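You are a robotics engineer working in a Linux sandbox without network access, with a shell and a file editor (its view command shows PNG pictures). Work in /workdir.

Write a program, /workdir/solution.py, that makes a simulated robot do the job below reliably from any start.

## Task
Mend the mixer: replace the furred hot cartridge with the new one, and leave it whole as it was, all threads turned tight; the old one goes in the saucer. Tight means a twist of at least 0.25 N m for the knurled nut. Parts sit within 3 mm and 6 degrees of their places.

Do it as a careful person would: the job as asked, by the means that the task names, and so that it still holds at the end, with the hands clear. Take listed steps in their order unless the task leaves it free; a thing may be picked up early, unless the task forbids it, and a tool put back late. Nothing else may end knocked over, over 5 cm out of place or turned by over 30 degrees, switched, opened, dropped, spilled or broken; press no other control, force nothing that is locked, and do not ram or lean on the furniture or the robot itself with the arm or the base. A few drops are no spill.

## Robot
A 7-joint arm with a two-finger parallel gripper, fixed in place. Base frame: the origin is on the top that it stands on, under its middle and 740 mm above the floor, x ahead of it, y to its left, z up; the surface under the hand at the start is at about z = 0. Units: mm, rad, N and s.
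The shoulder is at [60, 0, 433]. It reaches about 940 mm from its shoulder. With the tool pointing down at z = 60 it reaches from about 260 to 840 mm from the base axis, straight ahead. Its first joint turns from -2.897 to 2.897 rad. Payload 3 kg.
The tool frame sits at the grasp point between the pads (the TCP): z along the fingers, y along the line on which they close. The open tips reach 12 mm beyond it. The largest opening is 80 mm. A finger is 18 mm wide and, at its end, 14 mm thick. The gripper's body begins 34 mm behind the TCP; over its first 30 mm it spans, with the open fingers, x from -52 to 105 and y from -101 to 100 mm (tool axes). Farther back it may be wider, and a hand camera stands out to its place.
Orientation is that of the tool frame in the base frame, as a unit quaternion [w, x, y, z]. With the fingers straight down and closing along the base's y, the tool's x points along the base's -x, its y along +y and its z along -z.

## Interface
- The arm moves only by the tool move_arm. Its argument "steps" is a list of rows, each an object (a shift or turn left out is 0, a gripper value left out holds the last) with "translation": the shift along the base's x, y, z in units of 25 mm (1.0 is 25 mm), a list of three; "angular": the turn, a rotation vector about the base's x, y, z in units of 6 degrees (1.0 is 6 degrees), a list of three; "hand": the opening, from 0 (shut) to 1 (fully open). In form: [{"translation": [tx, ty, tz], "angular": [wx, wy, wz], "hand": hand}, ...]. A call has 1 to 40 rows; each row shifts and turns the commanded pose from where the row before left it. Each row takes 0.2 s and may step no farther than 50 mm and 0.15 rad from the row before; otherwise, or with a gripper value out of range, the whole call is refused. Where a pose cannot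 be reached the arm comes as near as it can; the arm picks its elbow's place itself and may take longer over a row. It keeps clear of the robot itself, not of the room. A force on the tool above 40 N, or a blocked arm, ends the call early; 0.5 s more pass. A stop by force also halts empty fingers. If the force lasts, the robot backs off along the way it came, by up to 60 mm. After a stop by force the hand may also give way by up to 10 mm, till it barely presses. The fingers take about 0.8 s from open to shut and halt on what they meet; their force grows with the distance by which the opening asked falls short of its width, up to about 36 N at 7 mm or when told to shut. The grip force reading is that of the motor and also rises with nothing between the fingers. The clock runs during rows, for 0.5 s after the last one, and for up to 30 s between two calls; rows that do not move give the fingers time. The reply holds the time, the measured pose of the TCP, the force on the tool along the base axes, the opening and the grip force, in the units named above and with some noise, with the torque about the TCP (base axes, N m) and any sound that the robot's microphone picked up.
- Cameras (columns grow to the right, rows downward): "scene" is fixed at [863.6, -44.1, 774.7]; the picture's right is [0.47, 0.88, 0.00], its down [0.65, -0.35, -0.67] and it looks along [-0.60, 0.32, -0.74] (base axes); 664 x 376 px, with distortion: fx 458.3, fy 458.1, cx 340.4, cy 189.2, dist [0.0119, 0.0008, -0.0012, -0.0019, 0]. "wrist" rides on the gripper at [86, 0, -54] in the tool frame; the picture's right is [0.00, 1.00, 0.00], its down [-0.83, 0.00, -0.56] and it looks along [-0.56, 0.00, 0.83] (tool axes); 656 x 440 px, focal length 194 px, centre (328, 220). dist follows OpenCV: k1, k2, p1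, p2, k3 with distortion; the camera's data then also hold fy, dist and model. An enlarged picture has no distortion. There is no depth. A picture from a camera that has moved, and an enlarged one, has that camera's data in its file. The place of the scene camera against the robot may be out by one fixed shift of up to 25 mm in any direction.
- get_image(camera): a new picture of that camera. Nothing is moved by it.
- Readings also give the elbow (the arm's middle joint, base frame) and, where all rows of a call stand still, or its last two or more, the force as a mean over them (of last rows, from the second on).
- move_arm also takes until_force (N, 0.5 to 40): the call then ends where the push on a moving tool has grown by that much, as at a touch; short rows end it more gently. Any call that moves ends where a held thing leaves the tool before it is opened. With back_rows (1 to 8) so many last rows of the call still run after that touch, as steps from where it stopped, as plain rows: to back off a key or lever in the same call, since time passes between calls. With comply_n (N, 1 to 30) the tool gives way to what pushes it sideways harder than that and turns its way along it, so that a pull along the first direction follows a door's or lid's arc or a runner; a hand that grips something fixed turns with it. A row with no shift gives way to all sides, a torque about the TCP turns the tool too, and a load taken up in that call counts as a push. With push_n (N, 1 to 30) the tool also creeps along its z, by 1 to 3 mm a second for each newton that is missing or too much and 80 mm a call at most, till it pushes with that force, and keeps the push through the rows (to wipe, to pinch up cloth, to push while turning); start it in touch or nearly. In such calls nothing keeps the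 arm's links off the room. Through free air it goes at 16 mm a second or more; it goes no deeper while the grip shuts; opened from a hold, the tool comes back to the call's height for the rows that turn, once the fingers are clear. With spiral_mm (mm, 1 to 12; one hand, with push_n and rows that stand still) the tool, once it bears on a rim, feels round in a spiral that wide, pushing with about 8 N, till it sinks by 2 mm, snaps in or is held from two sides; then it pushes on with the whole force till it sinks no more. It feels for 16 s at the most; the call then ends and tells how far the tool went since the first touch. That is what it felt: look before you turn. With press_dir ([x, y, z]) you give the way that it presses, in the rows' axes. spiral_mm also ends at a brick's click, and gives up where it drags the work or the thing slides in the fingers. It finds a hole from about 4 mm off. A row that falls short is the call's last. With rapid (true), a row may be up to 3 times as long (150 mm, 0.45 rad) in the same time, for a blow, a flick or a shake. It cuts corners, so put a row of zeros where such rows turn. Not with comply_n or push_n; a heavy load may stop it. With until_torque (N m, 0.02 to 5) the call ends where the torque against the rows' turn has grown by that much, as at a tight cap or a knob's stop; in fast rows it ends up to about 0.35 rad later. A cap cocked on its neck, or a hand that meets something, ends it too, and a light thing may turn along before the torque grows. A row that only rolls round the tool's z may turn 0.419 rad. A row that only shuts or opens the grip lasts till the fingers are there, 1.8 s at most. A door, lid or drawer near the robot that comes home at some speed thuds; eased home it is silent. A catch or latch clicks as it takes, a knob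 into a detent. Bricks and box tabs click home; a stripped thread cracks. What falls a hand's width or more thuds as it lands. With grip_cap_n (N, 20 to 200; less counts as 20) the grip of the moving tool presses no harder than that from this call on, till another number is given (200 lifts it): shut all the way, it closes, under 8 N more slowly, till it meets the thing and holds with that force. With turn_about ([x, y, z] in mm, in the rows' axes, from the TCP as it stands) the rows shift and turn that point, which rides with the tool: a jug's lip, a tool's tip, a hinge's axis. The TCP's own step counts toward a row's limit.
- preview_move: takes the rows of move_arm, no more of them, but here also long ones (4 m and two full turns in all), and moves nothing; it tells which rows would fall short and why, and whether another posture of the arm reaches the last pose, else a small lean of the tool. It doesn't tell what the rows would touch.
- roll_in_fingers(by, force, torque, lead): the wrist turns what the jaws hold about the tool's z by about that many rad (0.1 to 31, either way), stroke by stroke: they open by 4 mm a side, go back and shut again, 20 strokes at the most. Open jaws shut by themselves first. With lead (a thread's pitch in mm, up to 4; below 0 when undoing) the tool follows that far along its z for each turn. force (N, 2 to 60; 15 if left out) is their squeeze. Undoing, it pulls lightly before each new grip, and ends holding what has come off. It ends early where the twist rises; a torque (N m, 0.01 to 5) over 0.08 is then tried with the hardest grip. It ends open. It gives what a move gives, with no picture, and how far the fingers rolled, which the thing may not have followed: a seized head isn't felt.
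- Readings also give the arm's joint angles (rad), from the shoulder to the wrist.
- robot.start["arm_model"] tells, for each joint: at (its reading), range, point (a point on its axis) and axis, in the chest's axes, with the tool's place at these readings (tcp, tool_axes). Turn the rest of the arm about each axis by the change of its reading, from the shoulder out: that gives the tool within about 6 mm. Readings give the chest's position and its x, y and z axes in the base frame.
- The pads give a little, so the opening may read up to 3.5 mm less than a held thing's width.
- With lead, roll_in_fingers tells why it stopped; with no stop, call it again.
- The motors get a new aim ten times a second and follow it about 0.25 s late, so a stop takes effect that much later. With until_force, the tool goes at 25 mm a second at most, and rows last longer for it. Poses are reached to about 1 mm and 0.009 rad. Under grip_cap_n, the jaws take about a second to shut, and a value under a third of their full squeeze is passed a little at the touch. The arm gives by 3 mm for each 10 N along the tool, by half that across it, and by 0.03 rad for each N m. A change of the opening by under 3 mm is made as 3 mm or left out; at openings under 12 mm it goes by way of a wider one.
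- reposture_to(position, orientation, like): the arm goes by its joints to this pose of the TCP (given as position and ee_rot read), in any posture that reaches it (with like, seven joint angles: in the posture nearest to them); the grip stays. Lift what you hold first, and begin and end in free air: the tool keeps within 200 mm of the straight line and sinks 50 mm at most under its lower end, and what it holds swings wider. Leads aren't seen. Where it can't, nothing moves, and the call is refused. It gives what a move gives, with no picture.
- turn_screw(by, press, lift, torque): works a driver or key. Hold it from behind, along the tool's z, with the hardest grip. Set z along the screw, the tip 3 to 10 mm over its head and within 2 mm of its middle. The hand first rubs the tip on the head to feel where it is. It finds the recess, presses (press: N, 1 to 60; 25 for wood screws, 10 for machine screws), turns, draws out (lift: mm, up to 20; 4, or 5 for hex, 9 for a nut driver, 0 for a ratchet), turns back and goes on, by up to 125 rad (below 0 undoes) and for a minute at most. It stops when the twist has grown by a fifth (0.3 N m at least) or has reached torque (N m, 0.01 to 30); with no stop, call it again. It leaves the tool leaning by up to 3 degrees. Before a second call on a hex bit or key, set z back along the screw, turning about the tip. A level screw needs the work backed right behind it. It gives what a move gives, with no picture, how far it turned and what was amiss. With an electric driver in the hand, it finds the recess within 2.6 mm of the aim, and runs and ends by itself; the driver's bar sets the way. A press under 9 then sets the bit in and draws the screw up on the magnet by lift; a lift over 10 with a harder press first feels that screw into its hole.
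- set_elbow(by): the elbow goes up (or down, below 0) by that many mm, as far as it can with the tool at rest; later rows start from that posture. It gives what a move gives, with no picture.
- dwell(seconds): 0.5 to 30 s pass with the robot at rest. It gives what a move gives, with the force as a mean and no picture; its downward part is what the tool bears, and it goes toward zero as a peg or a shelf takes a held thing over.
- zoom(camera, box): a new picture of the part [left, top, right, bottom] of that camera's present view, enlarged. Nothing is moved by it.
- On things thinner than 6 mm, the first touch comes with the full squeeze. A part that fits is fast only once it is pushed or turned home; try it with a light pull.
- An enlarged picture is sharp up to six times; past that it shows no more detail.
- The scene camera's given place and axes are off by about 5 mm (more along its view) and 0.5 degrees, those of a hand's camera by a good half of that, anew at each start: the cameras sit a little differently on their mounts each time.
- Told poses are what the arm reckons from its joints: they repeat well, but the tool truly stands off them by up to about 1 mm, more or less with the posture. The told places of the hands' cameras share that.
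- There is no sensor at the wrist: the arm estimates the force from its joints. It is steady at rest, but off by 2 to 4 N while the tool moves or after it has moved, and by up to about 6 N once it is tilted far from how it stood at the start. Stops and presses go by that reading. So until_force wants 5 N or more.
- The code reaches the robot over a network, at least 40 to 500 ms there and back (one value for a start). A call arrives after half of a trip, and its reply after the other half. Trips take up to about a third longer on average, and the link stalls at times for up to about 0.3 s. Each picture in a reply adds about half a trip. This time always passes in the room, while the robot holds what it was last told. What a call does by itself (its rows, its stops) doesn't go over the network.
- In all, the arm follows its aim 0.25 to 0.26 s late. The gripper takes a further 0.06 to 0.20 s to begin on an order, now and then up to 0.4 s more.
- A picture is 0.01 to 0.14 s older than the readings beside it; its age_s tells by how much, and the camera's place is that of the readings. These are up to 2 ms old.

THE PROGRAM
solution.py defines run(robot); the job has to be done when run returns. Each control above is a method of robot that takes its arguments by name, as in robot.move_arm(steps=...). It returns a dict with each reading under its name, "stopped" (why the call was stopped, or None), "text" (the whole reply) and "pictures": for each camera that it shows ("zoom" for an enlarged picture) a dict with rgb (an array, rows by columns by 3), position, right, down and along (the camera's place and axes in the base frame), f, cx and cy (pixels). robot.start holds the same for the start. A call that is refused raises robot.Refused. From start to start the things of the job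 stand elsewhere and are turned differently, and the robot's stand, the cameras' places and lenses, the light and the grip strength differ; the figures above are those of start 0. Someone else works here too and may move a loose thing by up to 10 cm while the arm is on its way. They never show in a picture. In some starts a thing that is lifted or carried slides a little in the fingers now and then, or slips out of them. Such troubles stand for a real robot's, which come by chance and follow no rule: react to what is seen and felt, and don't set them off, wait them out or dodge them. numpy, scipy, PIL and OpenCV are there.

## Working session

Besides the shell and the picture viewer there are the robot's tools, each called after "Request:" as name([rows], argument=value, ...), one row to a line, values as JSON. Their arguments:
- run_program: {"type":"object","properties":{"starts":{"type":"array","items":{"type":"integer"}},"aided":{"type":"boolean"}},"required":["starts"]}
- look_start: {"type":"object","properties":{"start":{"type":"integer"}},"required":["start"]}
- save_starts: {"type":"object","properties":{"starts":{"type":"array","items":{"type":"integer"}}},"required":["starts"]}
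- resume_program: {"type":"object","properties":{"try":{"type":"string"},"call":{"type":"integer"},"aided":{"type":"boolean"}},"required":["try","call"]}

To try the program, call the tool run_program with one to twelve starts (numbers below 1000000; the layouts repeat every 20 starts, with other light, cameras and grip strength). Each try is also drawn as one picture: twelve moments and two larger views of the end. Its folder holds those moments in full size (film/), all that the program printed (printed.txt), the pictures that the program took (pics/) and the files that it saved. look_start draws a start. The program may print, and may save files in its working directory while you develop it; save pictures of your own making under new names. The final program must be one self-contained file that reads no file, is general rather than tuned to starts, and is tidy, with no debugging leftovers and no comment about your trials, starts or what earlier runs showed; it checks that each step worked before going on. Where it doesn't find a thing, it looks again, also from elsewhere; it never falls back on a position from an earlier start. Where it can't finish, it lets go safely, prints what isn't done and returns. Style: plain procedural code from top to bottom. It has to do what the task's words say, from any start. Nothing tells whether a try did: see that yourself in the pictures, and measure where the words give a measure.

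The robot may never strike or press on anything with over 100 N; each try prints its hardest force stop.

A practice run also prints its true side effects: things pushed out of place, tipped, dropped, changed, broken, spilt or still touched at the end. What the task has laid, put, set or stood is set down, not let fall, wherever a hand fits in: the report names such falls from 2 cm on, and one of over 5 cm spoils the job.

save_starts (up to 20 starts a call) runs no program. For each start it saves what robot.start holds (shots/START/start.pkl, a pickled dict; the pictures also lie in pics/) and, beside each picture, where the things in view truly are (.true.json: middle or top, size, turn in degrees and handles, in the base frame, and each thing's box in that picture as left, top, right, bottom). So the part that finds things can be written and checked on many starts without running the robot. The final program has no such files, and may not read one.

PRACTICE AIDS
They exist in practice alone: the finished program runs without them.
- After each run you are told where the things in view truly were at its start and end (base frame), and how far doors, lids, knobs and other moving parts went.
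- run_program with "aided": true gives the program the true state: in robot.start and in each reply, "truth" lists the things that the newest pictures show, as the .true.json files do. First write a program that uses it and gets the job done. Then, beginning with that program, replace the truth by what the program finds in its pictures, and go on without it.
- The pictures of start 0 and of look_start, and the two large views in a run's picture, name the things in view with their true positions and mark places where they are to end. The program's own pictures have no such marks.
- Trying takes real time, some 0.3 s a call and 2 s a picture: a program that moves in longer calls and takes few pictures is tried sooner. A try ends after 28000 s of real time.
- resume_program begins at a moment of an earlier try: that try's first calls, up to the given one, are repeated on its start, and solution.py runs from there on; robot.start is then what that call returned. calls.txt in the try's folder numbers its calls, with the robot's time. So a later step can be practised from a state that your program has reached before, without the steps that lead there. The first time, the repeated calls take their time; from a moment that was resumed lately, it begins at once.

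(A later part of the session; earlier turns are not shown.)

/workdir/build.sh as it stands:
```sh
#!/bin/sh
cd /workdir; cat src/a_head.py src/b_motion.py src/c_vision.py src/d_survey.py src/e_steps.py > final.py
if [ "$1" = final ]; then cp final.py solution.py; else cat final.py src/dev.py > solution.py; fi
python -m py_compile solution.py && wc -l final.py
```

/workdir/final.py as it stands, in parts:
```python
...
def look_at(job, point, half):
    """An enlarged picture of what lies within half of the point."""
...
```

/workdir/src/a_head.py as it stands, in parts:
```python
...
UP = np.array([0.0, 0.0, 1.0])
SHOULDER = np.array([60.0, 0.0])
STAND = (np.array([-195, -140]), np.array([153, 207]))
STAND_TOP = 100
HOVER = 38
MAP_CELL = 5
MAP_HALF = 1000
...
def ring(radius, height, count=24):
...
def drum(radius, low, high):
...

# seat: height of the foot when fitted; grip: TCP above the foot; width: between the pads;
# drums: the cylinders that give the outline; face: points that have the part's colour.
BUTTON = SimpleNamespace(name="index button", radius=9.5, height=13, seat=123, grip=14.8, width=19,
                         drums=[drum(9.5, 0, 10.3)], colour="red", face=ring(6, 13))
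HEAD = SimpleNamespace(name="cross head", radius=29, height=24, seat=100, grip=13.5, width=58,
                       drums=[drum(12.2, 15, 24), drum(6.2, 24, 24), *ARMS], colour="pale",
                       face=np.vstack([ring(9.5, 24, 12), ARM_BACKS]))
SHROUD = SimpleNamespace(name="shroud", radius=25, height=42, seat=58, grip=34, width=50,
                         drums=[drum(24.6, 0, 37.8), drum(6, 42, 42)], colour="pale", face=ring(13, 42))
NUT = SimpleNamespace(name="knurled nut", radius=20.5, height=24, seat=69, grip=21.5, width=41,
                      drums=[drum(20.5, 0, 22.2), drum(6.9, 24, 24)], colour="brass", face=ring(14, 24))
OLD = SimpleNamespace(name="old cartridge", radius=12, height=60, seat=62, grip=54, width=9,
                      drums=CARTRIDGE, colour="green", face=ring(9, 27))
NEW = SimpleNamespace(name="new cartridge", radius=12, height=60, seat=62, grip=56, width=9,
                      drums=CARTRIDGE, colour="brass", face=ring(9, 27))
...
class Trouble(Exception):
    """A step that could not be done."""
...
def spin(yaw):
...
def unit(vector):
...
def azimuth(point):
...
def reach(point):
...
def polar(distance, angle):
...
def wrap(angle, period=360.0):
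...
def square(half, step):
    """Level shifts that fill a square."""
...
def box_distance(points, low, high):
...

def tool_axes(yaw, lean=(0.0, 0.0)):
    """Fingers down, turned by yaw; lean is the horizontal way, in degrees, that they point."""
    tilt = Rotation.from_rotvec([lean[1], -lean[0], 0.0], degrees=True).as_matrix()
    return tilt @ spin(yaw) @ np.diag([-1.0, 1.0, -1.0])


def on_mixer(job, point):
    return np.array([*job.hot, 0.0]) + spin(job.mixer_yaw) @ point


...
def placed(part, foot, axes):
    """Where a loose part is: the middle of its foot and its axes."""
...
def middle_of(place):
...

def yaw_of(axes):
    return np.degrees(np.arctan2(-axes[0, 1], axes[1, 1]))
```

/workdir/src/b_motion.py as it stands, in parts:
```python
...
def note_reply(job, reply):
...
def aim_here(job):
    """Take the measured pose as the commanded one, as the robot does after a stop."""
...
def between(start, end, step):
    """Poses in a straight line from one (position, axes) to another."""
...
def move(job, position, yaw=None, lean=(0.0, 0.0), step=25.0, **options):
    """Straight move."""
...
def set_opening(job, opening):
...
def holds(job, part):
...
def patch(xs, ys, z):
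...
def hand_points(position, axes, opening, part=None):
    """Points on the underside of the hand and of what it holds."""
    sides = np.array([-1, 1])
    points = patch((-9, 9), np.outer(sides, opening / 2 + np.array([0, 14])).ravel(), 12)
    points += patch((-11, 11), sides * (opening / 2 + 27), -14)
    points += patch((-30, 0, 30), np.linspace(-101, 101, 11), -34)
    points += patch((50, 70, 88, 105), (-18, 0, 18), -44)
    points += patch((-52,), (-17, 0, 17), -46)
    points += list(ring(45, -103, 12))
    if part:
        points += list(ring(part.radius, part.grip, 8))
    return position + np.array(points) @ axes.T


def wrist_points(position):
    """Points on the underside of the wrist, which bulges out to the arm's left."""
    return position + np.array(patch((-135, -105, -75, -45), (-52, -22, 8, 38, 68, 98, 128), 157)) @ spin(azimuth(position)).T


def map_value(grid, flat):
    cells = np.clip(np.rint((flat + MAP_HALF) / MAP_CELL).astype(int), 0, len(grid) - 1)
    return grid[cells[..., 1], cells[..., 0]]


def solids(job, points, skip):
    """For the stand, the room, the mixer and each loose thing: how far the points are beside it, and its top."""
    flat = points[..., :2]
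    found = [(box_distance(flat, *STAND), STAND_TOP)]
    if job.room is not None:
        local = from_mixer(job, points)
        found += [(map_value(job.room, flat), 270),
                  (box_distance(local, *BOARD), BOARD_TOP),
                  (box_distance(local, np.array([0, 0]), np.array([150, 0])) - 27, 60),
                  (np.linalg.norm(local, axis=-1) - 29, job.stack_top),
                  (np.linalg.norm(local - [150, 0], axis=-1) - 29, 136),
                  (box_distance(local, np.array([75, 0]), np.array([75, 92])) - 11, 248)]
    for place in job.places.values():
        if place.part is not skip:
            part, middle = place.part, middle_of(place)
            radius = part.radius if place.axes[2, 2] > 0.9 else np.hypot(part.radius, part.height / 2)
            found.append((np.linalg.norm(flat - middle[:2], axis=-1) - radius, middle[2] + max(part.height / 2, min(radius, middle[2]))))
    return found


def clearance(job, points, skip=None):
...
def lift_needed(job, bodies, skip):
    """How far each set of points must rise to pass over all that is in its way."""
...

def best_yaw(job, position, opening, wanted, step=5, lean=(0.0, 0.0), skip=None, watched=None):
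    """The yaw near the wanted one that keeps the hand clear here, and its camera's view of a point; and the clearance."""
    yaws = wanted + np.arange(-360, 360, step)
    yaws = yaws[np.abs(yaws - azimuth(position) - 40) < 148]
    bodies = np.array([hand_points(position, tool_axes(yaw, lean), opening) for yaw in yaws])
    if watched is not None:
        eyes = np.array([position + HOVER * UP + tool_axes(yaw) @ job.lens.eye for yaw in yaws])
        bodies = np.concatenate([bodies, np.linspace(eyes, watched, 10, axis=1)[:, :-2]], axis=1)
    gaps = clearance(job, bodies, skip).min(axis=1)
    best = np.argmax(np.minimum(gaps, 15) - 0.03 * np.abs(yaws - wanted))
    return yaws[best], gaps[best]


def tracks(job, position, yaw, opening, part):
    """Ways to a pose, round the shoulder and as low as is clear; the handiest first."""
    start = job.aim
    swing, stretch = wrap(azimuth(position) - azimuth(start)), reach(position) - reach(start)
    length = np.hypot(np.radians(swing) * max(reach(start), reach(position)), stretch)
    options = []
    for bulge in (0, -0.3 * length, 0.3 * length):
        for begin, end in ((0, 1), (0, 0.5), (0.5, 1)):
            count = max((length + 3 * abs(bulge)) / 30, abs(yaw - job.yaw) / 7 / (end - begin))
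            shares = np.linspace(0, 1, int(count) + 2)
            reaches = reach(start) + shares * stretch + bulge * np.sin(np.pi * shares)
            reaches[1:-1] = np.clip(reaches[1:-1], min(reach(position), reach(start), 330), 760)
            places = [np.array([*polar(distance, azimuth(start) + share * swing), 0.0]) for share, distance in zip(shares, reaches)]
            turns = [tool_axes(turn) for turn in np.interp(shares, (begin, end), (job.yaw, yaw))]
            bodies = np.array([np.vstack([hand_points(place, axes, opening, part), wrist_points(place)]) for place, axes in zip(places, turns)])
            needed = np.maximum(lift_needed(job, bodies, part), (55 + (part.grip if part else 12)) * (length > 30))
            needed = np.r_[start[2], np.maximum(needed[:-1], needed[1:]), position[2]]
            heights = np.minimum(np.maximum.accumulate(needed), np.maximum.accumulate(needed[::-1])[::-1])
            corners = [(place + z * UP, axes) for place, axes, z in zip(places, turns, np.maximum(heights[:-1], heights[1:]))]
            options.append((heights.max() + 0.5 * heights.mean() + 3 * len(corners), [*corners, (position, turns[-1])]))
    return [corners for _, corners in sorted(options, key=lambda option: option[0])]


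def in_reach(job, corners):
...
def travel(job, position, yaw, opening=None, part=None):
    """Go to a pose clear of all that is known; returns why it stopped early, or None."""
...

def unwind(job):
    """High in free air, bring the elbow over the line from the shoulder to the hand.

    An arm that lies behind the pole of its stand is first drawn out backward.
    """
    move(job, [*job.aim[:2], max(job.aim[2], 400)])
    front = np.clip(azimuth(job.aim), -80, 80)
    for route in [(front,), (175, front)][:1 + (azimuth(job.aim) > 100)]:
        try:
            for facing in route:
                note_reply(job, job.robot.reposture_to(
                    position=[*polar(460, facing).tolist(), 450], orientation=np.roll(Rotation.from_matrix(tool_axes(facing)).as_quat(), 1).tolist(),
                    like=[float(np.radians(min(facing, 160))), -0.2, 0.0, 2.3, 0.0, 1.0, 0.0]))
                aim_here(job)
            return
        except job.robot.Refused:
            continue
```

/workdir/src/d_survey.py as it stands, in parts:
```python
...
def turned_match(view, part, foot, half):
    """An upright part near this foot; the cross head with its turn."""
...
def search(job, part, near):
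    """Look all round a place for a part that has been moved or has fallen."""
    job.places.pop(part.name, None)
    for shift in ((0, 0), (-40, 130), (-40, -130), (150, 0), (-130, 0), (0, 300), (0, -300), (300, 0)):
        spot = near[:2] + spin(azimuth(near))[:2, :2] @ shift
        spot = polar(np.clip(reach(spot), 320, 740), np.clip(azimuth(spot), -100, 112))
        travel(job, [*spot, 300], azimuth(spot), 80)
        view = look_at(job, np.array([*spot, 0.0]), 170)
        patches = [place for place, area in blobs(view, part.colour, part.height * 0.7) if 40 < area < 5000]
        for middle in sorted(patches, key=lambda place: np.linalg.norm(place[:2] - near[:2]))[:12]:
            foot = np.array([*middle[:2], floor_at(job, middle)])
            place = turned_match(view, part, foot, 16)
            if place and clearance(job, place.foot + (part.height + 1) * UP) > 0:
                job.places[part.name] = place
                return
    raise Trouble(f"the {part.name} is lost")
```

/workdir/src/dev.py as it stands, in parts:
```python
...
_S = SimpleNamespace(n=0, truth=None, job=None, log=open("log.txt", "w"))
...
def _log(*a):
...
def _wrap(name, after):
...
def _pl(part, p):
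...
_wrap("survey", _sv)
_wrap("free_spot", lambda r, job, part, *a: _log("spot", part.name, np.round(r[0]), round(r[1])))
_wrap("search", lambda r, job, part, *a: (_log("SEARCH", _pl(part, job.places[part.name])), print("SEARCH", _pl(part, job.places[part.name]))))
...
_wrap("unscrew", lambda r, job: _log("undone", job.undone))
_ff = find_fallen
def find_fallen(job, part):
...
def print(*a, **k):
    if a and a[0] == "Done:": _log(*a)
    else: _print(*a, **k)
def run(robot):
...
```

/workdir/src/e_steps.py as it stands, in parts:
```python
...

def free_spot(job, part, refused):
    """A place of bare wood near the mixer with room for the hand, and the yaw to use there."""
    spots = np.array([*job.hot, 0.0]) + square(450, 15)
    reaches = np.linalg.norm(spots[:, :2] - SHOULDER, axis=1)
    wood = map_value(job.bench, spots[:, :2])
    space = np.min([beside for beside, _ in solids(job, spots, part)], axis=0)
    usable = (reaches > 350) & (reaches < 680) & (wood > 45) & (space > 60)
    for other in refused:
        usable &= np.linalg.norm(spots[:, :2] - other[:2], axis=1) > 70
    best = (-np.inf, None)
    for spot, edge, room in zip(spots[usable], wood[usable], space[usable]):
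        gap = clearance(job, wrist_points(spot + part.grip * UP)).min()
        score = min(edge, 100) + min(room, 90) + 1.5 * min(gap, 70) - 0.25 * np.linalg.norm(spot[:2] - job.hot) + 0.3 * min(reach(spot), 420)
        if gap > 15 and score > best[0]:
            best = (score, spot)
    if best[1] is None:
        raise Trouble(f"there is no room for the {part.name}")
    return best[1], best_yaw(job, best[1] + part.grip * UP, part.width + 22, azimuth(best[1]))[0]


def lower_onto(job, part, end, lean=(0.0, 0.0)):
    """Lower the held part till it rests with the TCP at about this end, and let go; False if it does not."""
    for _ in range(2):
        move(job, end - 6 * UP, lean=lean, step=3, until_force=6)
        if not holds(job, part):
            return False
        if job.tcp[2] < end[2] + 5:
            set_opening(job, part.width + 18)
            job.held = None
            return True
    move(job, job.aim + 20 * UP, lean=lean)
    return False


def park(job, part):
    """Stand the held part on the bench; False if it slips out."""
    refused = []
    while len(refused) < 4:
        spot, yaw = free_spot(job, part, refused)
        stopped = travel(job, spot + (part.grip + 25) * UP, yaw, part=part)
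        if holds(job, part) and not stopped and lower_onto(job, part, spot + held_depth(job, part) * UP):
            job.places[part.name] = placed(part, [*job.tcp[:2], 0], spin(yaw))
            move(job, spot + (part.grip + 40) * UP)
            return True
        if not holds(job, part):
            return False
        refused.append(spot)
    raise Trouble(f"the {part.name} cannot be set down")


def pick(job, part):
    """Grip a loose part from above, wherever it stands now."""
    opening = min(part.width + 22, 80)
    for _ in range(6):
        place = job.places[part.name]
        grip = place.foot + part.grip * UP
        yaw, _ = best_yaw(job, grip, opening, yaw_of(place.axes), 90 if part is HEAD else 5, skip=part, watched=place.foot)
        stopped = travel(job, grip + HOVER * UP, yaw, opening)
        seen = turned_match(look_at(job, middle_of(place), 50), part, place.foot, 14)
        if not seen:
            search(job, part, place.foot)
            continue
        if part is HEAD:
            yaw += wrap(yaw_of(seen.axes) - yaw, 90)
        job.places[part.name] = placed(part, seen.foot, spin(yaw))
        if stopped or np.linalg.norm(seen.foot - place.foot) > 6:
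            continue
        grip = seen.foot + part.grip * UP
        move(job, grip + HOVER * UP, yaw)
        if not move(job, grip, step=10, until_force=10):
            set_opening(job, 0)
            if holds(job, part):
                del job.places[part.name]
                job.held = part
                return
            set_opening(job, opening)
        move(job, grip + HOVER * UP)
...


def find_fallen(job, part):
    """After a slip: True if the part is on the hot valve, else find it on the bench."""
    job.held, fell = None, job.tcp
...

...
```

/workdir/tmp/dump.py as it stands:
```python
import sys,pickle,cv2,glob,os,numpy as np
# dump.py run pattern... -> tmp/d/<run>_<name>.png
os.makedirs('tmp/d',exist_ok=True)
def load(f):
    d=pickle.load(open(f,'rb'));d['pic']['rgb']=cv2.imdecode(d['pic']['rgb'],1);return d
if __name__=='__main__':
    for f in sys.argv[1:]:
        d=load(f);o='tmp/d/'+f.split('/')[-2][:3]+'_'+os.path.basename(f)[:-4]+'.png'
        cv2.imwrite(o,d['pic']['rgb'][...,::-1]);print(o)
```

View /workdir/runs/028_start33/film.png

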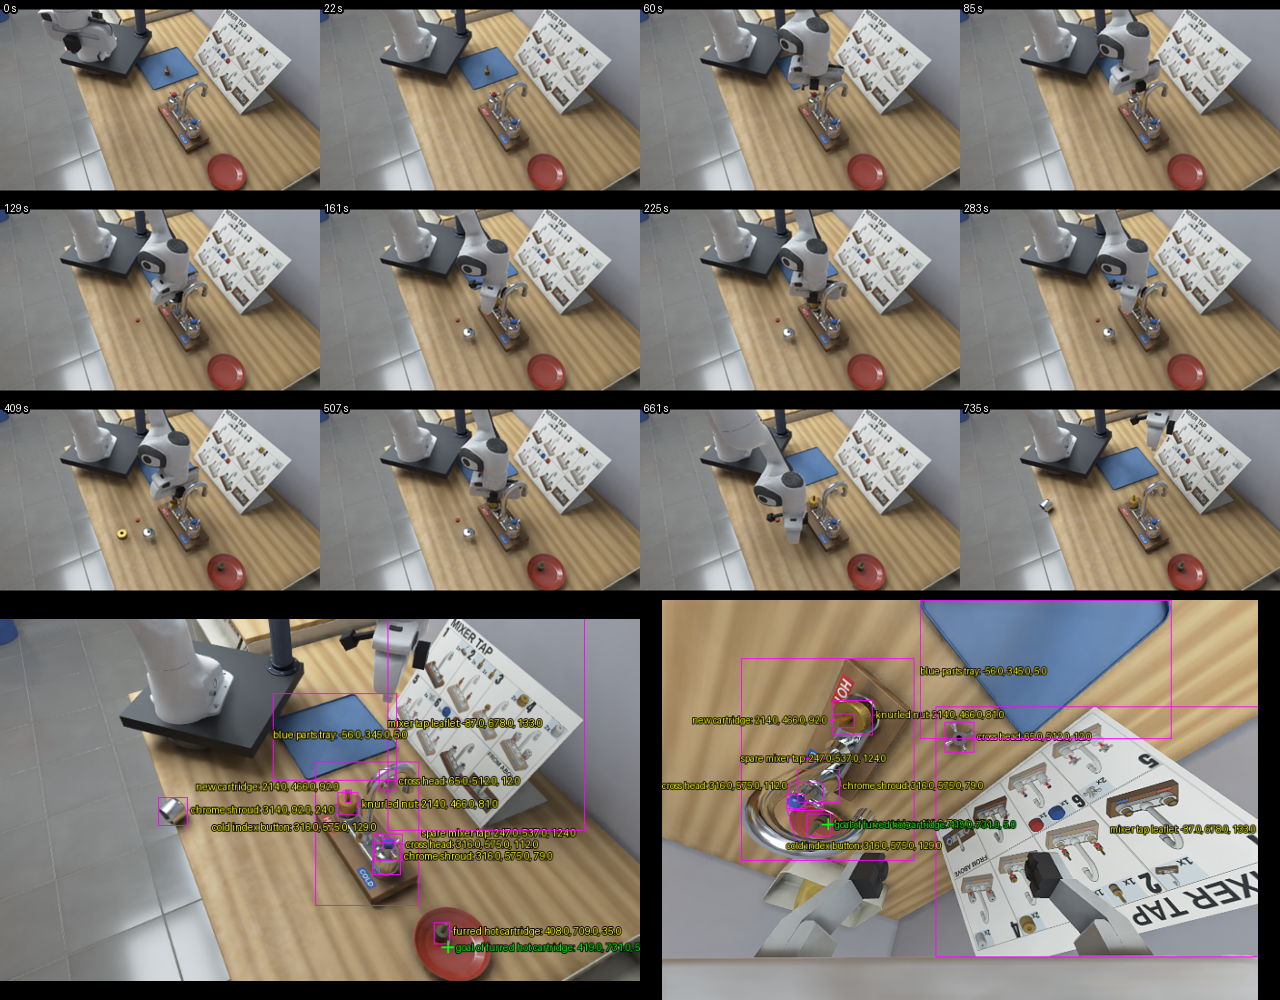

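```bash
cd /workdir; grep -E "spot" runs/028_start33/log.txt; grep -E -A32 "#296 " runs/028_start33/log.txt | cut -c1-200 | sed -E 's/ q\[[^]]*\]//; s/ Tz[-0-9.]*//'; ls runs/028_start33 | grep -E "d3[01]"; python3 - <<'E'
import sys,glob;sys.path.insert(0,'tmp');from dump import load
for f in sorted(glob.glob('runs/028_start33/d*.pkl'))[-30:-8]:
    d=load(f);print(f[-20:],[(t['name'][:9],t['centre'],t['tilt']) for t in d['truth'] if t['name']=='hot index button'])
E
```

```text
84 spot index button [305. 333.   0.] 79
108 spot cross head [ 65. 513.   0.] 114
135 spot shroud [365. 407.   0.] 53
310 spot knurled nut [395. 302.   0.] 57
    #296 635 pick move p[364.7, 407.9, 71.9] o72.0 F[1.7, 0.1, -0.7] 
    #297 638 pick move p[365.7, 407.9, 33.6] o72.0 F[2.3, -0.7, -1.7] 
    #298 640 pick move p[365.7, 407.9, 33.7] o49.4 F[2.5, -0.6, -1.7] 
    #300 643 go_over_valve move p[296.5, 396.0, 104.7] o0.0 F[1.1, 1.0, -2.6] ['stopped in row 6: the held thing left the tool; the commanded pose is ']
643 SLIP shroud [296. 396. 105.]
    #301 646 find_fallen dwel p[296.5, 396.1, 104.7] o0.0 F[0.9, 0.8, -2.4] 
    #303 649 search move p[296.2, 395.3, 300.3] o80.0 F[0.3, -0.8, -2.2] 
649   match shroud [329.3 423.4   0. ] yaw 58 up 1.0 true [327.0, 422.0, 21.0] yaw 43.0 tilt 0 (0.63, 1.0)
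649 SEARCH shroud [329.3 423.4   0. ] yaw 58 up 1.0 true [327.0, 422.0, 21.0] yaw 43.0 tilt 0
    #306 655 pick move p[329.0, 424.2, 71.9] o72.0 F[0.7, -0.8, -0.5] 
655   match shroud [328.7 422.5   0. ] yaw 58 up 1.0 true [327.0, 422.0, 21.0] yaw 43.0 tilt 0 (0.55, 1.0)
    #308 657 pick move p[328.8, 422.8, 71.7] o72.0 F[1.0, -0.1, -0.3] 
    #309 659 pick move p[328.8, 422.4, 33.4] o72.0 F[1.7, -0.1, -1.2] 
    #310 661 pick move p[328.8, 422.5, 33.5] o49.2 F[1.7, 0.0, -0.9] 
    #312 664 go_over_valve move p[255.8, 415.9, 172.5] o10.7 F[1.7, -0.3, -1.5] ['stopped in row 9: the held thing left the tool; the commanded pose is ']
664 SLIP shroud [256. 416. 172.]
    #313 668 find_fallen dwel p[255.6, 416.0, 172.5] o0.0 F[1.5, -0.2, -1.3] 
    #315 670 search move p[254.9, 416.0, 300.3] o79.4 F[0.9, 0.3, -1.9] 
670   match shroud None true [314.0, 92.0, 24.0] yaw -107.0 tilt 88 (0.37, 0.07)
670   match shroud None true [314.0, 92.0, 24.0] yaw -107.0 tilt 88 (0.37, 0.09)
670   match shroud None true [314.0, 92.0, 24.0] yaw -107.0 tilt 88 (0.32, 0.07)
670   match shroud None true [314.0, 92.0, 24.0] yaw -107.0 tilt 88 (0.39, 0.23)
670   match shroud None true [314.0, 92.0, 24.0] yaw -107.0 tilt 88 (0.33, 0.2)
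670   match shroud None true [314.0, 92.0, 24.0] yaw -107.0 tilt 88 (0.31, 0.08)
670   match shroud None true [314.0, 92.0, 24.0] yaw -107.0 tilt 88 (0.15, 0.0)
670   match shroud [ 75.5 503.9   0. ] yaw 89 up 1.0 true [314.0, 92.0, 24.0] yaw -107.0 tilt 88 (0.37, 0.58)
670 SEARCH shroud [ 75.5 503.9   0. ] yaw 89 up 1.0 true [314.0, 92.0, 24.0] yaw -107.0 tilt 88
    #318 678 pick move p[76.2, 503.7, 71.6] o72.4 F[1.5, 0.1, -1.5] 
678   match shroud None true [314.0, 92.0, 24.0] yaw -107.0 tilt 88 (0.17, 0.27)
    #321 683 search move p[75.9, 503.6, 300.1] o80.0 F[0.7, -0.8, -0.9] 
683   match shroud None true [314.0, 92.0, 24.0] yaw -107.0 tilt 88 (0.43, 0.41)
683   match shroud None true [314.0, 92.0, 24.0] yaw -107.0 tilt 88 (0.17, 0.0)
683   match shroud None true [314.0, 92.0, 24.0] yaw -107.0 tilt 88 (0.34, 0.1)
d304_search.pkl
d307_pick.pkl
d316_search.pkl
d319_pick.pkl
76_lay_in_saucer.pkl [('hot index', [304.0, 332.0, 7.0], 0)]
/d181_held_depth.pkl [('hot index', [304.0, 332.0, 7.0], 0)]
82_lay_in_saucer.pkl [('hot index', [304.0, 332.0, 7.0], 0)]
tart33/d189_pick.pkl [('hot index', [304.0, 332.0, 7.0], 0)]
d195_track_mixer.pkl [('hot index', [304.0, 332.0, 7.0], 0)]
/d197_held_depth.pkl [('hot index', [304.0, 332.0, 7.0], 0)]
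d206_track_mixer.pkl [('hot index', [304.0, 332.0, 7.0], 0)]
d208_is_on_valve.pkl [('hot index', [304.0, 332.0, 7.0], 0)]
tart33/d211_pick.pkl [('hot index', [304.0, 332.0, 7.0], 0)]
d217_track_mixer.pkl [('hot index', [304.0, 332.0, 7.0], 0)]
/d219_held_depth.pkl [('hot index', [304.0, 332.0, 7.0], 0)]
d290_track_mixer.pkl [('hot index', [304.0, 332.0, 7.0], 0)]
d292_is_on_valve.pkl [('hot index', [304.0, 332.0, 7.0], 0)]
tart33/d295_pick.pkl [('hot index', [304.0, 332.0, 7.0], 0)]
rt33/d304_search.pkl [('hot index', [304.0, 332.0, 7.0], 0)]
tart33/d307_pick.pkl [('hot index', [304.0, 332.0, 7.0], 0)]
rt33/d316_search.pkl [('hot index', [12.0, 115.0, 9.0], 90)]
tart33/d319_pick.pkl [('hot index', [12.0, 115.0, 9.0], 90)]
rt33/d322_search.pkl [('hot index', [12.0, 115.0, 9.0], 90)]
rt33/d325_search.pkl [('hot index', [12.0, 115.0, 9.0], 90)]
tart33/d328_pick.pkl [('hot index', [12.0, 115.0, 9.0], 90)]
rt33/d331_search.pkl [('hot index', [12.0, 115.0, 9.0], 90)]
```

```bash
cd /workdir
python3 - <<'E'
import sys,glob;sys.path.insert(0,'tmp');from dump import load
d=load('runs/028_start33/d316_search.pkl');print([t for t in d['truth'] if t.get('tilt',0)>5])
E
ls runs/028_start31 | grep -E "d3[45]"; python3 tmp/dump.py runs/028_start31/d355_pick.pkl runs/028_start31/d342_pick.pkl runs/028_start31/d343_pick.pkl runs/028_start33/d316_search.pkl runs/028_start33/d307_pick.pkl 2>&1 | tail -5;  ls runs/028_start31/d*pick.pkl
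```

```text
[{'name': 'chrome shroud', 'centre': [314.0, 92.0, 24.0], 'size': [50.0, 50.0, 42.0], 'yaw': -107.0, 'tilt': 88, 'foot_top_z': [-12.0, 61.0]}, {'name': 'hot index button', 'centre': [12.0, 115.0, 9.0], 'size': [19.0, 19.0, 13.0], 'yaw': 27.0, 'tilt': 90, 'foot_top_z': [-4.0, 23.0]}]
d340_is_on_valve.pkl
d343_pick.pkl
d352_search.pkl
d355_pick.pkl
    d=load(f);o='tmp/d/'+f.split('/')[-2][:3]+'_'+os.path.basename(f)[:-4]+'.png'
  File "/workdir/tmp/dump.py", line 5, in load
    d=pickle.load(open(f,'rb'));d['pic']['rgb']=cv2.imdecode(d['pic']['rgb'],1);return d
                  ~~~~^^^^^^^^
FileNotFoundError: [Errno 2] No such file or directory: 'runs/028_start31/d342_pick.pkl'
runs/028_start31/d195_pick.pkl
runs/028_start31/d215_pick.pkl
runs/028_start31/d299_pick.pkl
runs/028_start31/d311_pick.pkl
runs/028_start31/d323_pick.pkl
runs/028_start31/d343_pick.pkl
runs/028_start31/d355_pick.pkl
runs/028_start31/d390_pick.pkl
runs/028_start31/d393_pick.pkl
runs/028_start31/d396_pick.pkl
runs/028_start31/d399_pick.pkl
runs/028_start31/d402_pick.pkl
runs/028_start31/d405_pick.pkl
```

```bash
cd /workdir; python3 tmp/dump.py runs/028_start31/d{355,343,390,323,215}_pick.pkl runs/028_start33/d316_search.pkl >/dev/null; python3 tmp/mont.py tmp/m.png 3 0.75 tmp/d/028_d{343,355,390,323,215}_pick.png tmp/d/028_d316_search.png;  grep -E -A14 "#388 " runs/028_start31/log.txt | cut -c1-200 | sed -E 's/ q\[[^]]*\]//; s/ Tz[-0-9.]*//'; grep spot runs/028_start31/log.txt
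```

```text
59 spot index button [ 370. -289.    0.] -43
82 spot cross head [ 369. -169.    0.] 11
103 spot shroud [ 429. -379.    0.] -46
267 spot knurled nut [ 294. -349.    0.] -56
```

View /workdir/tmp/m.png

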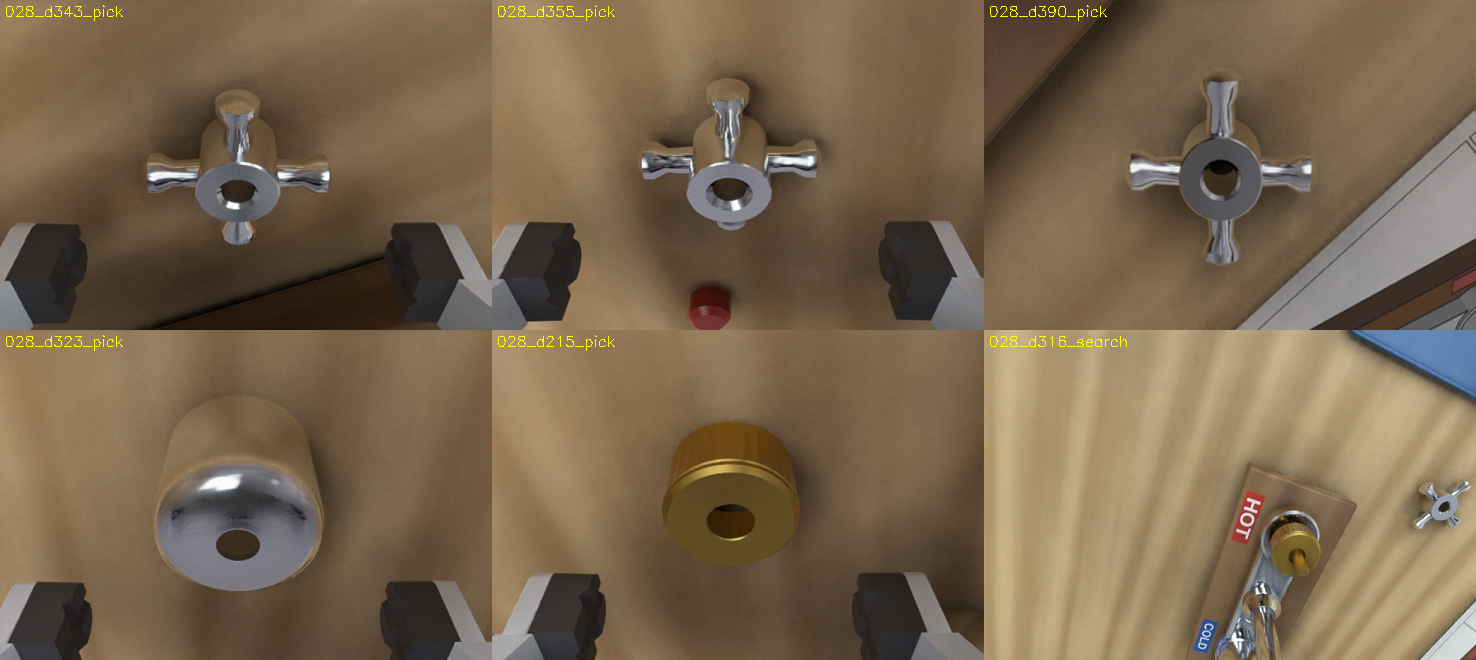

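```bash
cd /workdir; cp -r src tmp/src_028; grep -E "#3(8[4-9]|9[0-3]) " runs/028_start31/log.txt | cut -c1-200; python3 - <<'E'
def sub(f,a,b):
    s=open(f).read(); assert s.count(a)==1,(f,a,s.count(a)); open(f,'w').write(s.replace(a,b))
def cut(f,a,b,new):
    s=open(f).read(); i=s.index(a); j=s.index(b,i) if b else len(s); open(f,'w').write(s[:i]+new+s[j:])
f='src/a_head.py'
sub(f,'STAND_TOP = 100\n','STAND_TOP = 100\nPOLE = np.array([-165.0, 160.0])\n')
sub(f,'# seat: height of the foot when fitted; grip: TCP above the foot; width: between the pads;\n','# seat: height of the foot when fitted; grip: TCP above the foot; waist: where it is taken when askew; width: between the pads;\n')
sub(f,'grip=14.8,','grip=14.8, waist=6,');sub(f,'grip=13.5,','grip=13.5, waist=14.8,');sub(f,'grip=34,','grip=34, waist=21,')
sub(f,'grip=21.5,','grip=21.5, waist=12,');sub(f,'grip=54,','grip=54, waist=46,');sub(f,'grip=56,','grip=56, waist=46,')
sub(f,'drum(12.2, 15, 24), drum(6.2','drum(12.2, 0, 24), drum(6.2')
cut(f,'def tool_axes','def on_mixer','''def tilted(lean):
    """The turn that makes the downward direction lean this horizontal way, in degrees."""
    return Rotation.from_rotvec([lean[1], -lean[0], 0.0], degrees=True).as_matrix()


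def tool_axes(yaw, lean=(0.0, 0.0)):
    """Fingers down, turned by yaw and leaning."""
    return tilted(lean) @ spin(yaw) @ np.diag([-1.0, 1.0, -1.0])


def pitched(yaw, pitch):
    """The lean that turns the hand about the line on which it closes; above 0 its camera goes up."""
    return -pitch * spin(yaw)[:2, 0]


''')
sub(f,'def yaw_of(','''def overhang(part, axes):
    """How far a part that is turned so reaches below the middle of its foot."""
    return max(radius * np.linalg.norm((axes @ unit(end - start))[:2]) - min(axes[2] @ start, axes[2] @ end)
               for radius, start, end in part.drums)


def resting(part, middle, axes, floor):
    """A part on a floor, with its middle over this place."""
    return placed(part, [*(middle - axes[:, 2] * part.height / 2)[:2], floor + overhang(part, axes)], axes)


def yaw_of(''')
f='src/b_motion.py'
sub(f,'points += list(ring(45, -103, 12))','points += [*ring(45, -103, 12), *ring(48, -160, 8), *ring(48, -220, 8)]')
cut(f,'def wrist_points','def map_value','''def wrist_points(position, lean=(0.0, 0.0)):
    """Points on the underside of the wrist, which bulges out to the arm's left."""
    points = np.array(patch((-135, -105, -75, -45), (-52, -22, 8, 38, 68, 98, 128), 157))
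    return position + points @ (tilted(lean) @ spin(azimuth(position))).T


def arm_points(position, yaw, lean, opening, part=None):
    return np.vstack([hand_points(position, tool_axes(yaw, lean), opening, part), wrist_points(position, lean)])


''')
sub(f,'found = [(box_distance(flat, *STAND), STAND_TOP)]','found = [(box_distance(flat, *STAND), STAND_TOP), (np.linalg.norm(flat - POLE, axis=-1) - 25, 1000)]')
sub(f,'''            turns = [tool_axes(turn) for turn in np.interp(shares, (begin, end), (job.yaw, yaw))]
            bodies = np.array([np.vstack([hand_points(place, axes, opening, part), wrist_points(place)]) for place, axes in zip(places, turns)])
''','''            yaws = np.interp(shares, (begin, end), (job.yaw, yaw))
            turns = [tool_axes(turn) for turn in yaws]
            bodies = np.array([arm_points(place, turn, (0, 0), opening, part) for place, turn in zip(places, yaws)])
''')
sub(f,'(55 + (part.grip if part else 12))','(35 + part.grip if part else 67)')
cut(f,'def best_yaw','def tracks','''def yaws_at(position, wanted, step):
    """The yaws, in steps from the wanted one, that the last joint allows at this place."""
    yaws = wanted + np.arange(-360, 360, step)
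    return yaws[np.abs(yaws - azimuth(position) - 40) < 148]


def best_yaw(job, position, opening, wanted, step=5, lean=(0.0, 0.0), skip=None):
    """The yaw near the wanted one that keeps the hand clear at this place, and its clearance."""
    yaws = yaws_at(position, wanted, step)
    bodies = np.array([hand_points(position, tool_axes(yaw, lean), opening) for yaw in yaws])
    gaps = clearance(job, bodies, skip).min(axis=1)
    best = np.argmax(np.minimum(gaps, 15) - 0.03 * np.abs(yaws - wanted) - 0.08 * np.maximum(yaws - azimuth(position) - 108, 0))
    return yaws[best], gaps[best]


''')
cut(f,'def unwind',None,'''def reposture(job, facing, height):
    """Go by the joints to the arm's plain posture in this direction; False if it finds no way."""
    turn = np.roll(Rotation.from_matrix(tool_axes(facing)).as_quat(), 1)
    try:
        note_reply(job, job.robot.reposture_to(position=[*polar(470, facing).tolist(), height], orientation=turn.tolist(),
                                               like=[float(np.radians(min(facing, 160))), -0.2, 0.0, 2.3, 0.0, 1.0, 0.0]))
    except job.robot.Refused:
        return False
    aim_here(job)
    return True


def unwind(job):
    """High in free air, bring the elbow over the line from the shoulder to the hand."""
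    move(job, [*job.aim[:2], max(job.aim[2], 400)])
    if reposture(job, np.clip(azimuth(job.aim), -80, 80), 450) or azimuth(job.aim) < 100:
        return
    # The arm lies behind the pole of its stand: draw it out backward, then fold it past the pole.
    for back in (175, 165, 185):
        if reposture(job, back, 450) and any(reposture(job, facing, height) for height in (450, 520, 600) for facing in range(80, -1, -10)):
            return
''')
f='src/e_steps.py'
cut(f,'def free_spot','def lower_onto','''def yaw_for(spot, pitch):
    """The yaw at which a hand that is pitched far leans away from the robot."""
    return azimuth(spot) + 180 * (pitch > 26)


def free_spot(job, part, refused, pitch=0):
    """A place of bare wood near the mixer with room for the hand."""
    spots = np.array([*job.hot, 0.0]) + square(450, 15)
    reaches = np.linalg.norm(spots[:, :2] - SHOULDER, axis=1)
    wood = map_value(job.bench, spots[:, :2])
    space = np.min([beside for beside, _ in solids(job, spots, part)], axis=0)
    usable = (reaches > 350 + 2 * abs(pitch)) & (reaches < 680) & (wood > 45) & (space > 60)
    for other in refused:
        usable &= np.linalg.norm(spots[:, :2] - other[:2], axis=1) > 70
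    best = (-np.inf, None)
    for spot, edge, room in zip(spots[usable], wood[usable], space[usable]):
        yaw, grip = yaw_for(spot, pitch), spot + part.waist * UP
        body = arm_points(grip, yaw, pitched(yaw, pitch), 80) if pitch else wrist_points(grip)
        gap = clearance(job, body, part).min()
        score = min(edge, 100) + min(room, 90) + 1.5 * min(gap, 70) - 0.25 * np.linalg.norm(spot[:2] - job.hot) + 0.3 * min(reach(spot), 420)
        if gap > 15 and score > best[0]:
            best = (score, spot)
    if best[1] is None:
        raise Trouble(f"there is no room for the {part.name}")
    return best[1]


''')
sub(f,'''        spot, yaw = free_spot(job, part, refused)
''','''        spot = free_spot(job, part, refused)
        yaw, _ = best_yaw(job, spot + part.grip * UP, part.width + 22, azimuth(spot))
''')
cut(f,'def pick(','def find_fallen','''def best_release(part, foot, axes):
    """For a part that lies so in the tool's frame: the cost, the pitch and the TCP's height of the best way to let it go."""
    options = []
    for pitch in range(-45, 76, 3):
        tool = tool_axes(0, pitched(0, pitch))
        touch = overhang(part, tool @ axes) - tool[2] @ foot
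        fall = max(3 - hand_points(np.zeros(3), tool, 0)[:, 2].min() - touch, 0)
        tilt = np.degrees(np.arccos(np.clip(tool[2] @ axes[:, 2], -1, 1)))
        if fall < 12:
            options.append((tilt + fall * (2.5 if tilt < 45 else 0.5) + 0.1 * abs(pitch), pitch, touch + fall))
    return min(options)


def askew_grips(job, place, opening):
    """Ways to take a part with a pitched hand; those that leave it most nearly upright first."""
    part, axis = place.part, place.axes[:, 2]
    floor = place.foot[2] - overhang(part, place.axes)
    waist = place.foot + part.waist * axis
    if abs(axis[2]) > 0.9:
        yaws = yaws_at(waist, yaw_of(place.axes), 90 if part is HEAD else 15)
    else:
        yaws = yaws_at(waist, np.degrees(np.arctan2(axis[1], axis[0])), 180)
    options = []
    for yaw in yaws:
        for pitch in (0, -13, 13, -26, 26):
            lean = pitched(yaw, pitch)
            tool = tool_axes(yaw, lean)
            grip = waist - max(2, (waist[2] - floor - 17.5) / tool[2, 2]) * tool[:, 2]
            way = np.array([grip - back * tool[:, 2] for back in range(0, 330, 15)])
            gaps = clearance(job, np.array([arm_points(position, yaw, lean, opening) for position in way]), part).min(axis=1)
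            free = lift_needed(job, np.array([arm_points(position, yaw, (0, 0), opening, part) for position in way]), part) == 0
            free &= (way[:, 2] > floor + part.height + 45) & (gaps > 20)
            if free.any() and gaps[:np.argmax(free)].min() > 3:
                cost, *release = best_release(part, tool.T @ (place.foot - grip), tool.T @ place.axes)
                cost += 0.15 * abs(pitch) + 0.02 * abs(yaw - azimuth(grip)) - 0.6 * min(gaps[:np.argmax(free)].min(), 20)
                options.append((cost, SimpleNamespace(yaw=yaw, lean=lean, grip=grip, entry=way[np.argmax(free)], release=release)))
    return [way for _, way in sorted(options, key=lambda option: option[0])]


def set_right(job, place):
    """Take a part that lies askew or out of plain reach, and set it down on free bench as nearly upright as can be."""
    part = place.part
    opening = min(2 * part.radius + 22, 80)
    for way in askew_grips(job, place, opening)[:8]:
        tool = tool_axes(way.yaw, way.lean)
        if travel(job, way.entry, way.yaw, opening) or not in_reach(job, between((way.entry, tool), (way.grip, tool), 30)):
            continue
        stopped = move(job, way.entry, lean=way.lean, until_force=15) or move(job, way.grip, lean=way.lean, step=10, until_force=10)
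        if not stopped:
            set_opening(job, 0)
        move(job, way.entry, lean=way.lean, step=12)
        move(job, way.entry)
        if stopped or job.reply["opening"] < 4:
            return
        break
    else:
        raise Trouble(f"the {part.name} is out of the hand's reach")
    job.held, width = part, job.reply["opening"]
    del job.places[part.name]
    pitch, height = way.release
    refused = []
    while len(refused) < 4:
        spot = free_spot(job, part, refused, pitch)
        yaw = yaw_for(spot, pitch)
        lean, above = pitched(yaw, pitch), spot + (height + 45) * UP
        stopped = travel(job, above, yaw, part=part) or move(job, above, lean=lean, until_force=15)
        if job.reply["opening"] < 4:
            job.held, job.places[part.name] = None, placed(part, [*job.tcp[:2], 0], np.eye(3))
            move(job, job.aim)
            return
        if not stopped:
            move(job, spot + (height - 1) * UP, lean=lean, step=3, until_force=6)
        if job.tcp[2] < height + 12:
            foot = job.tcp + job.axes @ tool.T @ (place.foot - way.grip)
            job.held, job.places[part.name] = None, placed(part, foot, job.axes @ tool.T @ place.axes)
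            set_opening(job, max(width, 2 * part.radius) + 18)
            move(job, job.aim - 45 * job.axes[:, 2], lean=lean, step=10)
            move(job, job.aim + 70 * UP, lean=lean)
            move(job, job.aim)
            return
        move(job, above, lean=lean)
        move(job, above)
        refused.append(spot)
    raise Trouble(f"the {part.name} cannot be set down")


def pick(job, part):
    """Grip a loose part from above, wherever and however it lies now."""
    opening = min(part.width + 22, 80)
    for _ in range(10):
        place = job.places[part.name]
        grip = place.foot + part.grip * UP
        yaw, gap = best_yaw(job, grip, opening, yaw_of(place.axes), 90 if part is HEAD else 5, skip=part)
        if place.axes[2, 2] < 0.9 or min(gap, clearance(job, wrist_points(grip), part).min() - 8) < 2:
            search(job, part, middle_of(place))
            set_right(job, job.places[part.name])
            search(job, part, middle_of(job.places[part.name]))
            continue
        stopped = travel(job, grip + HOVER * UP, yaw, opening)
        seen = turned_match(look_at(job, middle_of(place), 50), part, place.foot, 14)
        if not seen:
            search(job, part, place.foot)
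            seen = job.places[part.name]
        if part is HEAD:
            yaw += wrap(yaw_of(seen.axes) - yaw, 90)
        if seen.axes[2, 2] < 0.9:
            continue
        job.places[part.name] = placed(part, seen.foot, spin(yaw))
        grip = seen.foot + part.grip * UP
        if stopped or np.linalg.norm(seen.foot - place.foot) > 6 or travel(job, grip + HOVER * UP, yaw, opening):
            continue
        if not move(job, grip, step=10, until_force=10):
            set_opening(job, 0)
            if holds(job, part):
                del job.places[part.name]
                job.held = part
                return
            set_opening(job, opening)
        move(job, grip + HOVER * UP)
    raise Trouble(f"the {part.name} cannot be picked up")


''')
sub('src/d_survey.py','np.clip(azimuth(spot), -100, 112)','np.clip(azimuth(spot), -100, 100)')
f='src/dev.py'
sub(f,'np.round(r[0]), round(r[1])))','np.round(r)))')
sub(f,'''    if a and a[0] == "Done:": _log(*a)''','''    if a and a[0] == "Done:":
        _log(*a, _S.n); pickle.dump({k: v for k, v in vars(_S.job).items() if k != "robot"}, open(f"job{_S.n:03d}.pkl", "wb"))''')
sub(f,'_ff = find_fallen','''_wrap("askew_grips", lambda r, job, place, *a: _log("grips", _pl(place.part, place), len(r), [(round(w.yaw), np.round(w.lean).tolist(), np.round(w.entry).tolist(), np.round(w.release).tolist()) for w in r[:3]]))
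_wrap("set_right", lambda r, job, place: (_log("RIGHTED", _pl(place.part, job.places[place.part.name])), print("RIGHTED", place.part.name)))
_ff = find_fallen''')
E
./build.sh; cat > tmp/t7.py <<'E'
exec(open('/workdir/tmp/v.py').read())
z=np.load('/workdir/runs/028_start32/maps.npz')
job=SimpleNamespace(hot=np.array([100,487.]),mixer_yaw=81,room=z['room']*0+500,bench=z['bench'],tray=z['tray'],places={},stack_top=80)
t=time.time()
p=placed(NEW,[-85,336,4],spin(113))
print(clearance(job,wrist_points(p.foot+56*UP)).min())
for w in askew_grips(job,p,46)[:5]:print(round(w.yaw),w.lean.round(),w.grip.round(),w.entry.round(),np.round(w.release))
print(time.time()-t)
for part in (BUTTON,HEAD,SHROUD,NUT,NEW):
  for name,ax in (('down',tilted((180,0))),('lie+',tilted((90,0))),('lie-',tilted((-90,0))),('lie y',tilted((0,-90)))):
    p=resting(part,np.array([500,0,0.]),ax,0);w=askew_grips(job,p,min(2*part.radius+22,80))
    w=w[0];tool=tool_axes(w.yaw,w.lean);t2=tool_axes(w.yaw,pitched(w.yaw,w.release[0]))
    print(part.name,name,round(w.yaw),w.lean.round(),w.grip.round(),np.round(w.release),'tilt',np.degrees(np.arccos((t2@tool.T@ax)[2,2])).round(),'touch',round(overhang(part,t2@tool.T@ax)-(t2@tool.T@(p.foot-w.grip))[2]))
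E
python3 tmp/t7.py
```

```text
    #386 643 search move p[471.7, -80.8, 300.2] o80.0 F[1.2, 1.6, -1.7] Tz-0.06 q[0.3, -0.2, -0.5, 2.6, -0.1, 0.7, 0.1] 
    #389 648 pick move p[586.8, -41.3, 251.6] o80.0 F[-1.6, -1.6, 1.1] Tz-0.13 q[0.4, 0.2, -0.4, 2.3, 0.2, 0.6, -0.1] ['stopped in row 9: the force on the tool passed its limit at 40 N (the ']
    #392 651 pick move p[584.0, -43.2, 253.0] o80.0 F[-0.7, -0.7, 3.0] Tz-0.09 q[0.3, 0.2, -0.4, 2.3, 0.2, 0.6, -0.1] ['stopped in row 6: the force on the tool passed its limit at 40 N (the ']
1158 final.py
-8.97746249581272
83 [ -2. -13.] [-85. 336.  52.] [-81. 367. 183.] [12. 48.]
68 [ -5. -12.] [-85. 336.  52.] [-73. 365. 183.] [12. 48.]
173 [-13.   2.] [-85. 336.  52.] [-51. 332. 198.] [-12.  48.]
53 [ -8. -10.] [-85. 336.  52.] [-68. 358. 169.] [12. 48.]
188 [-13.  -2.] [-85. 336.  52.] [-51. 341. 198.] [-12.  48.]
4.4957194328308105
index button down 0 [26.  0.] [494.   0.  18.] [60. 25.] tilt 94.0 touch 17
index button lie+ 0 [26.  0.] [497.   0.  18.] [51. 18.] tilt 13.0 touch 14
index button lie- 180 [-26.   0.] [503.  -0.  18.] [51. 18.] tilt 13.0 touch 14
index button lie y -90 [  0. -26.] [500.   3.  18.] [51. 18.] tilt 13.0 touch 14
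cross head down 0 [26.  0.] [496.   0.  18.] [75. 41.] tilt 79.0 touch 31
cross head lie+ 0 [26.  0.] [496.   0.  29.] [54. 18.] tilt 10.0 touch 18
cross head lie- 180 [-26.   0.] [504.  -0.  29.] [54. 18.] tilt 10.0 touch 18
cross head lie y -90 [  0. -26.] [500.   4.  29.] [54. 18.] tilt 10.0 touch 18
shroud down 0 [26.  0.] [499.   0.  23.] [72. 38.] tilt 82.0 touch 28
shroud lie+ 0 [26.  0.] [499.   0.  26.] [57. 25.] tilt 7.0 touch 25
shroud lie- 180 [-26.   0.] [501.  -0.  26.] [57. 25.] tilt 7.0 touch 25
shroud lie y -90 [  0. -26.] [500.   1.  26.] [57. 25.] tilt 7.0 touch 25
knurled nut down 0 [26.  0.] [497.   0.  18.] [69. 35.] tilt 85.0 touch 24
knurled nut lie+ 0 [26.  0.] [499.   0.  22.] [51. 18.] tilt 13.0 touch 18
knurled nut lie- 180 [-26.   0.] [501.  -0.  22.] [51. 18.] tilt 13.0 touch 18
knurled nut lie y -90 [  0. -26.] [500.   1.  22.] [51. 18.] tilt 13.0 touch 18
new cartridge down 0 [26.  0.] [498.   0.  18.] [60. 25.] tilt 94.0 touch 13
new cartridge lie+ 0 [26.  0.] [481.   0.  18.] [63. 49.] tilt 1.0 touch 49
new cartridge lie- 180 [-26.   0.] [519.  -0.  18.] [63. 49.] tilt 1.0 touch 49
new cartridge lie y -90 [  0. -26.] [500.  19.  18.] [63. 49.] tilt 1.0 touch 49
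```

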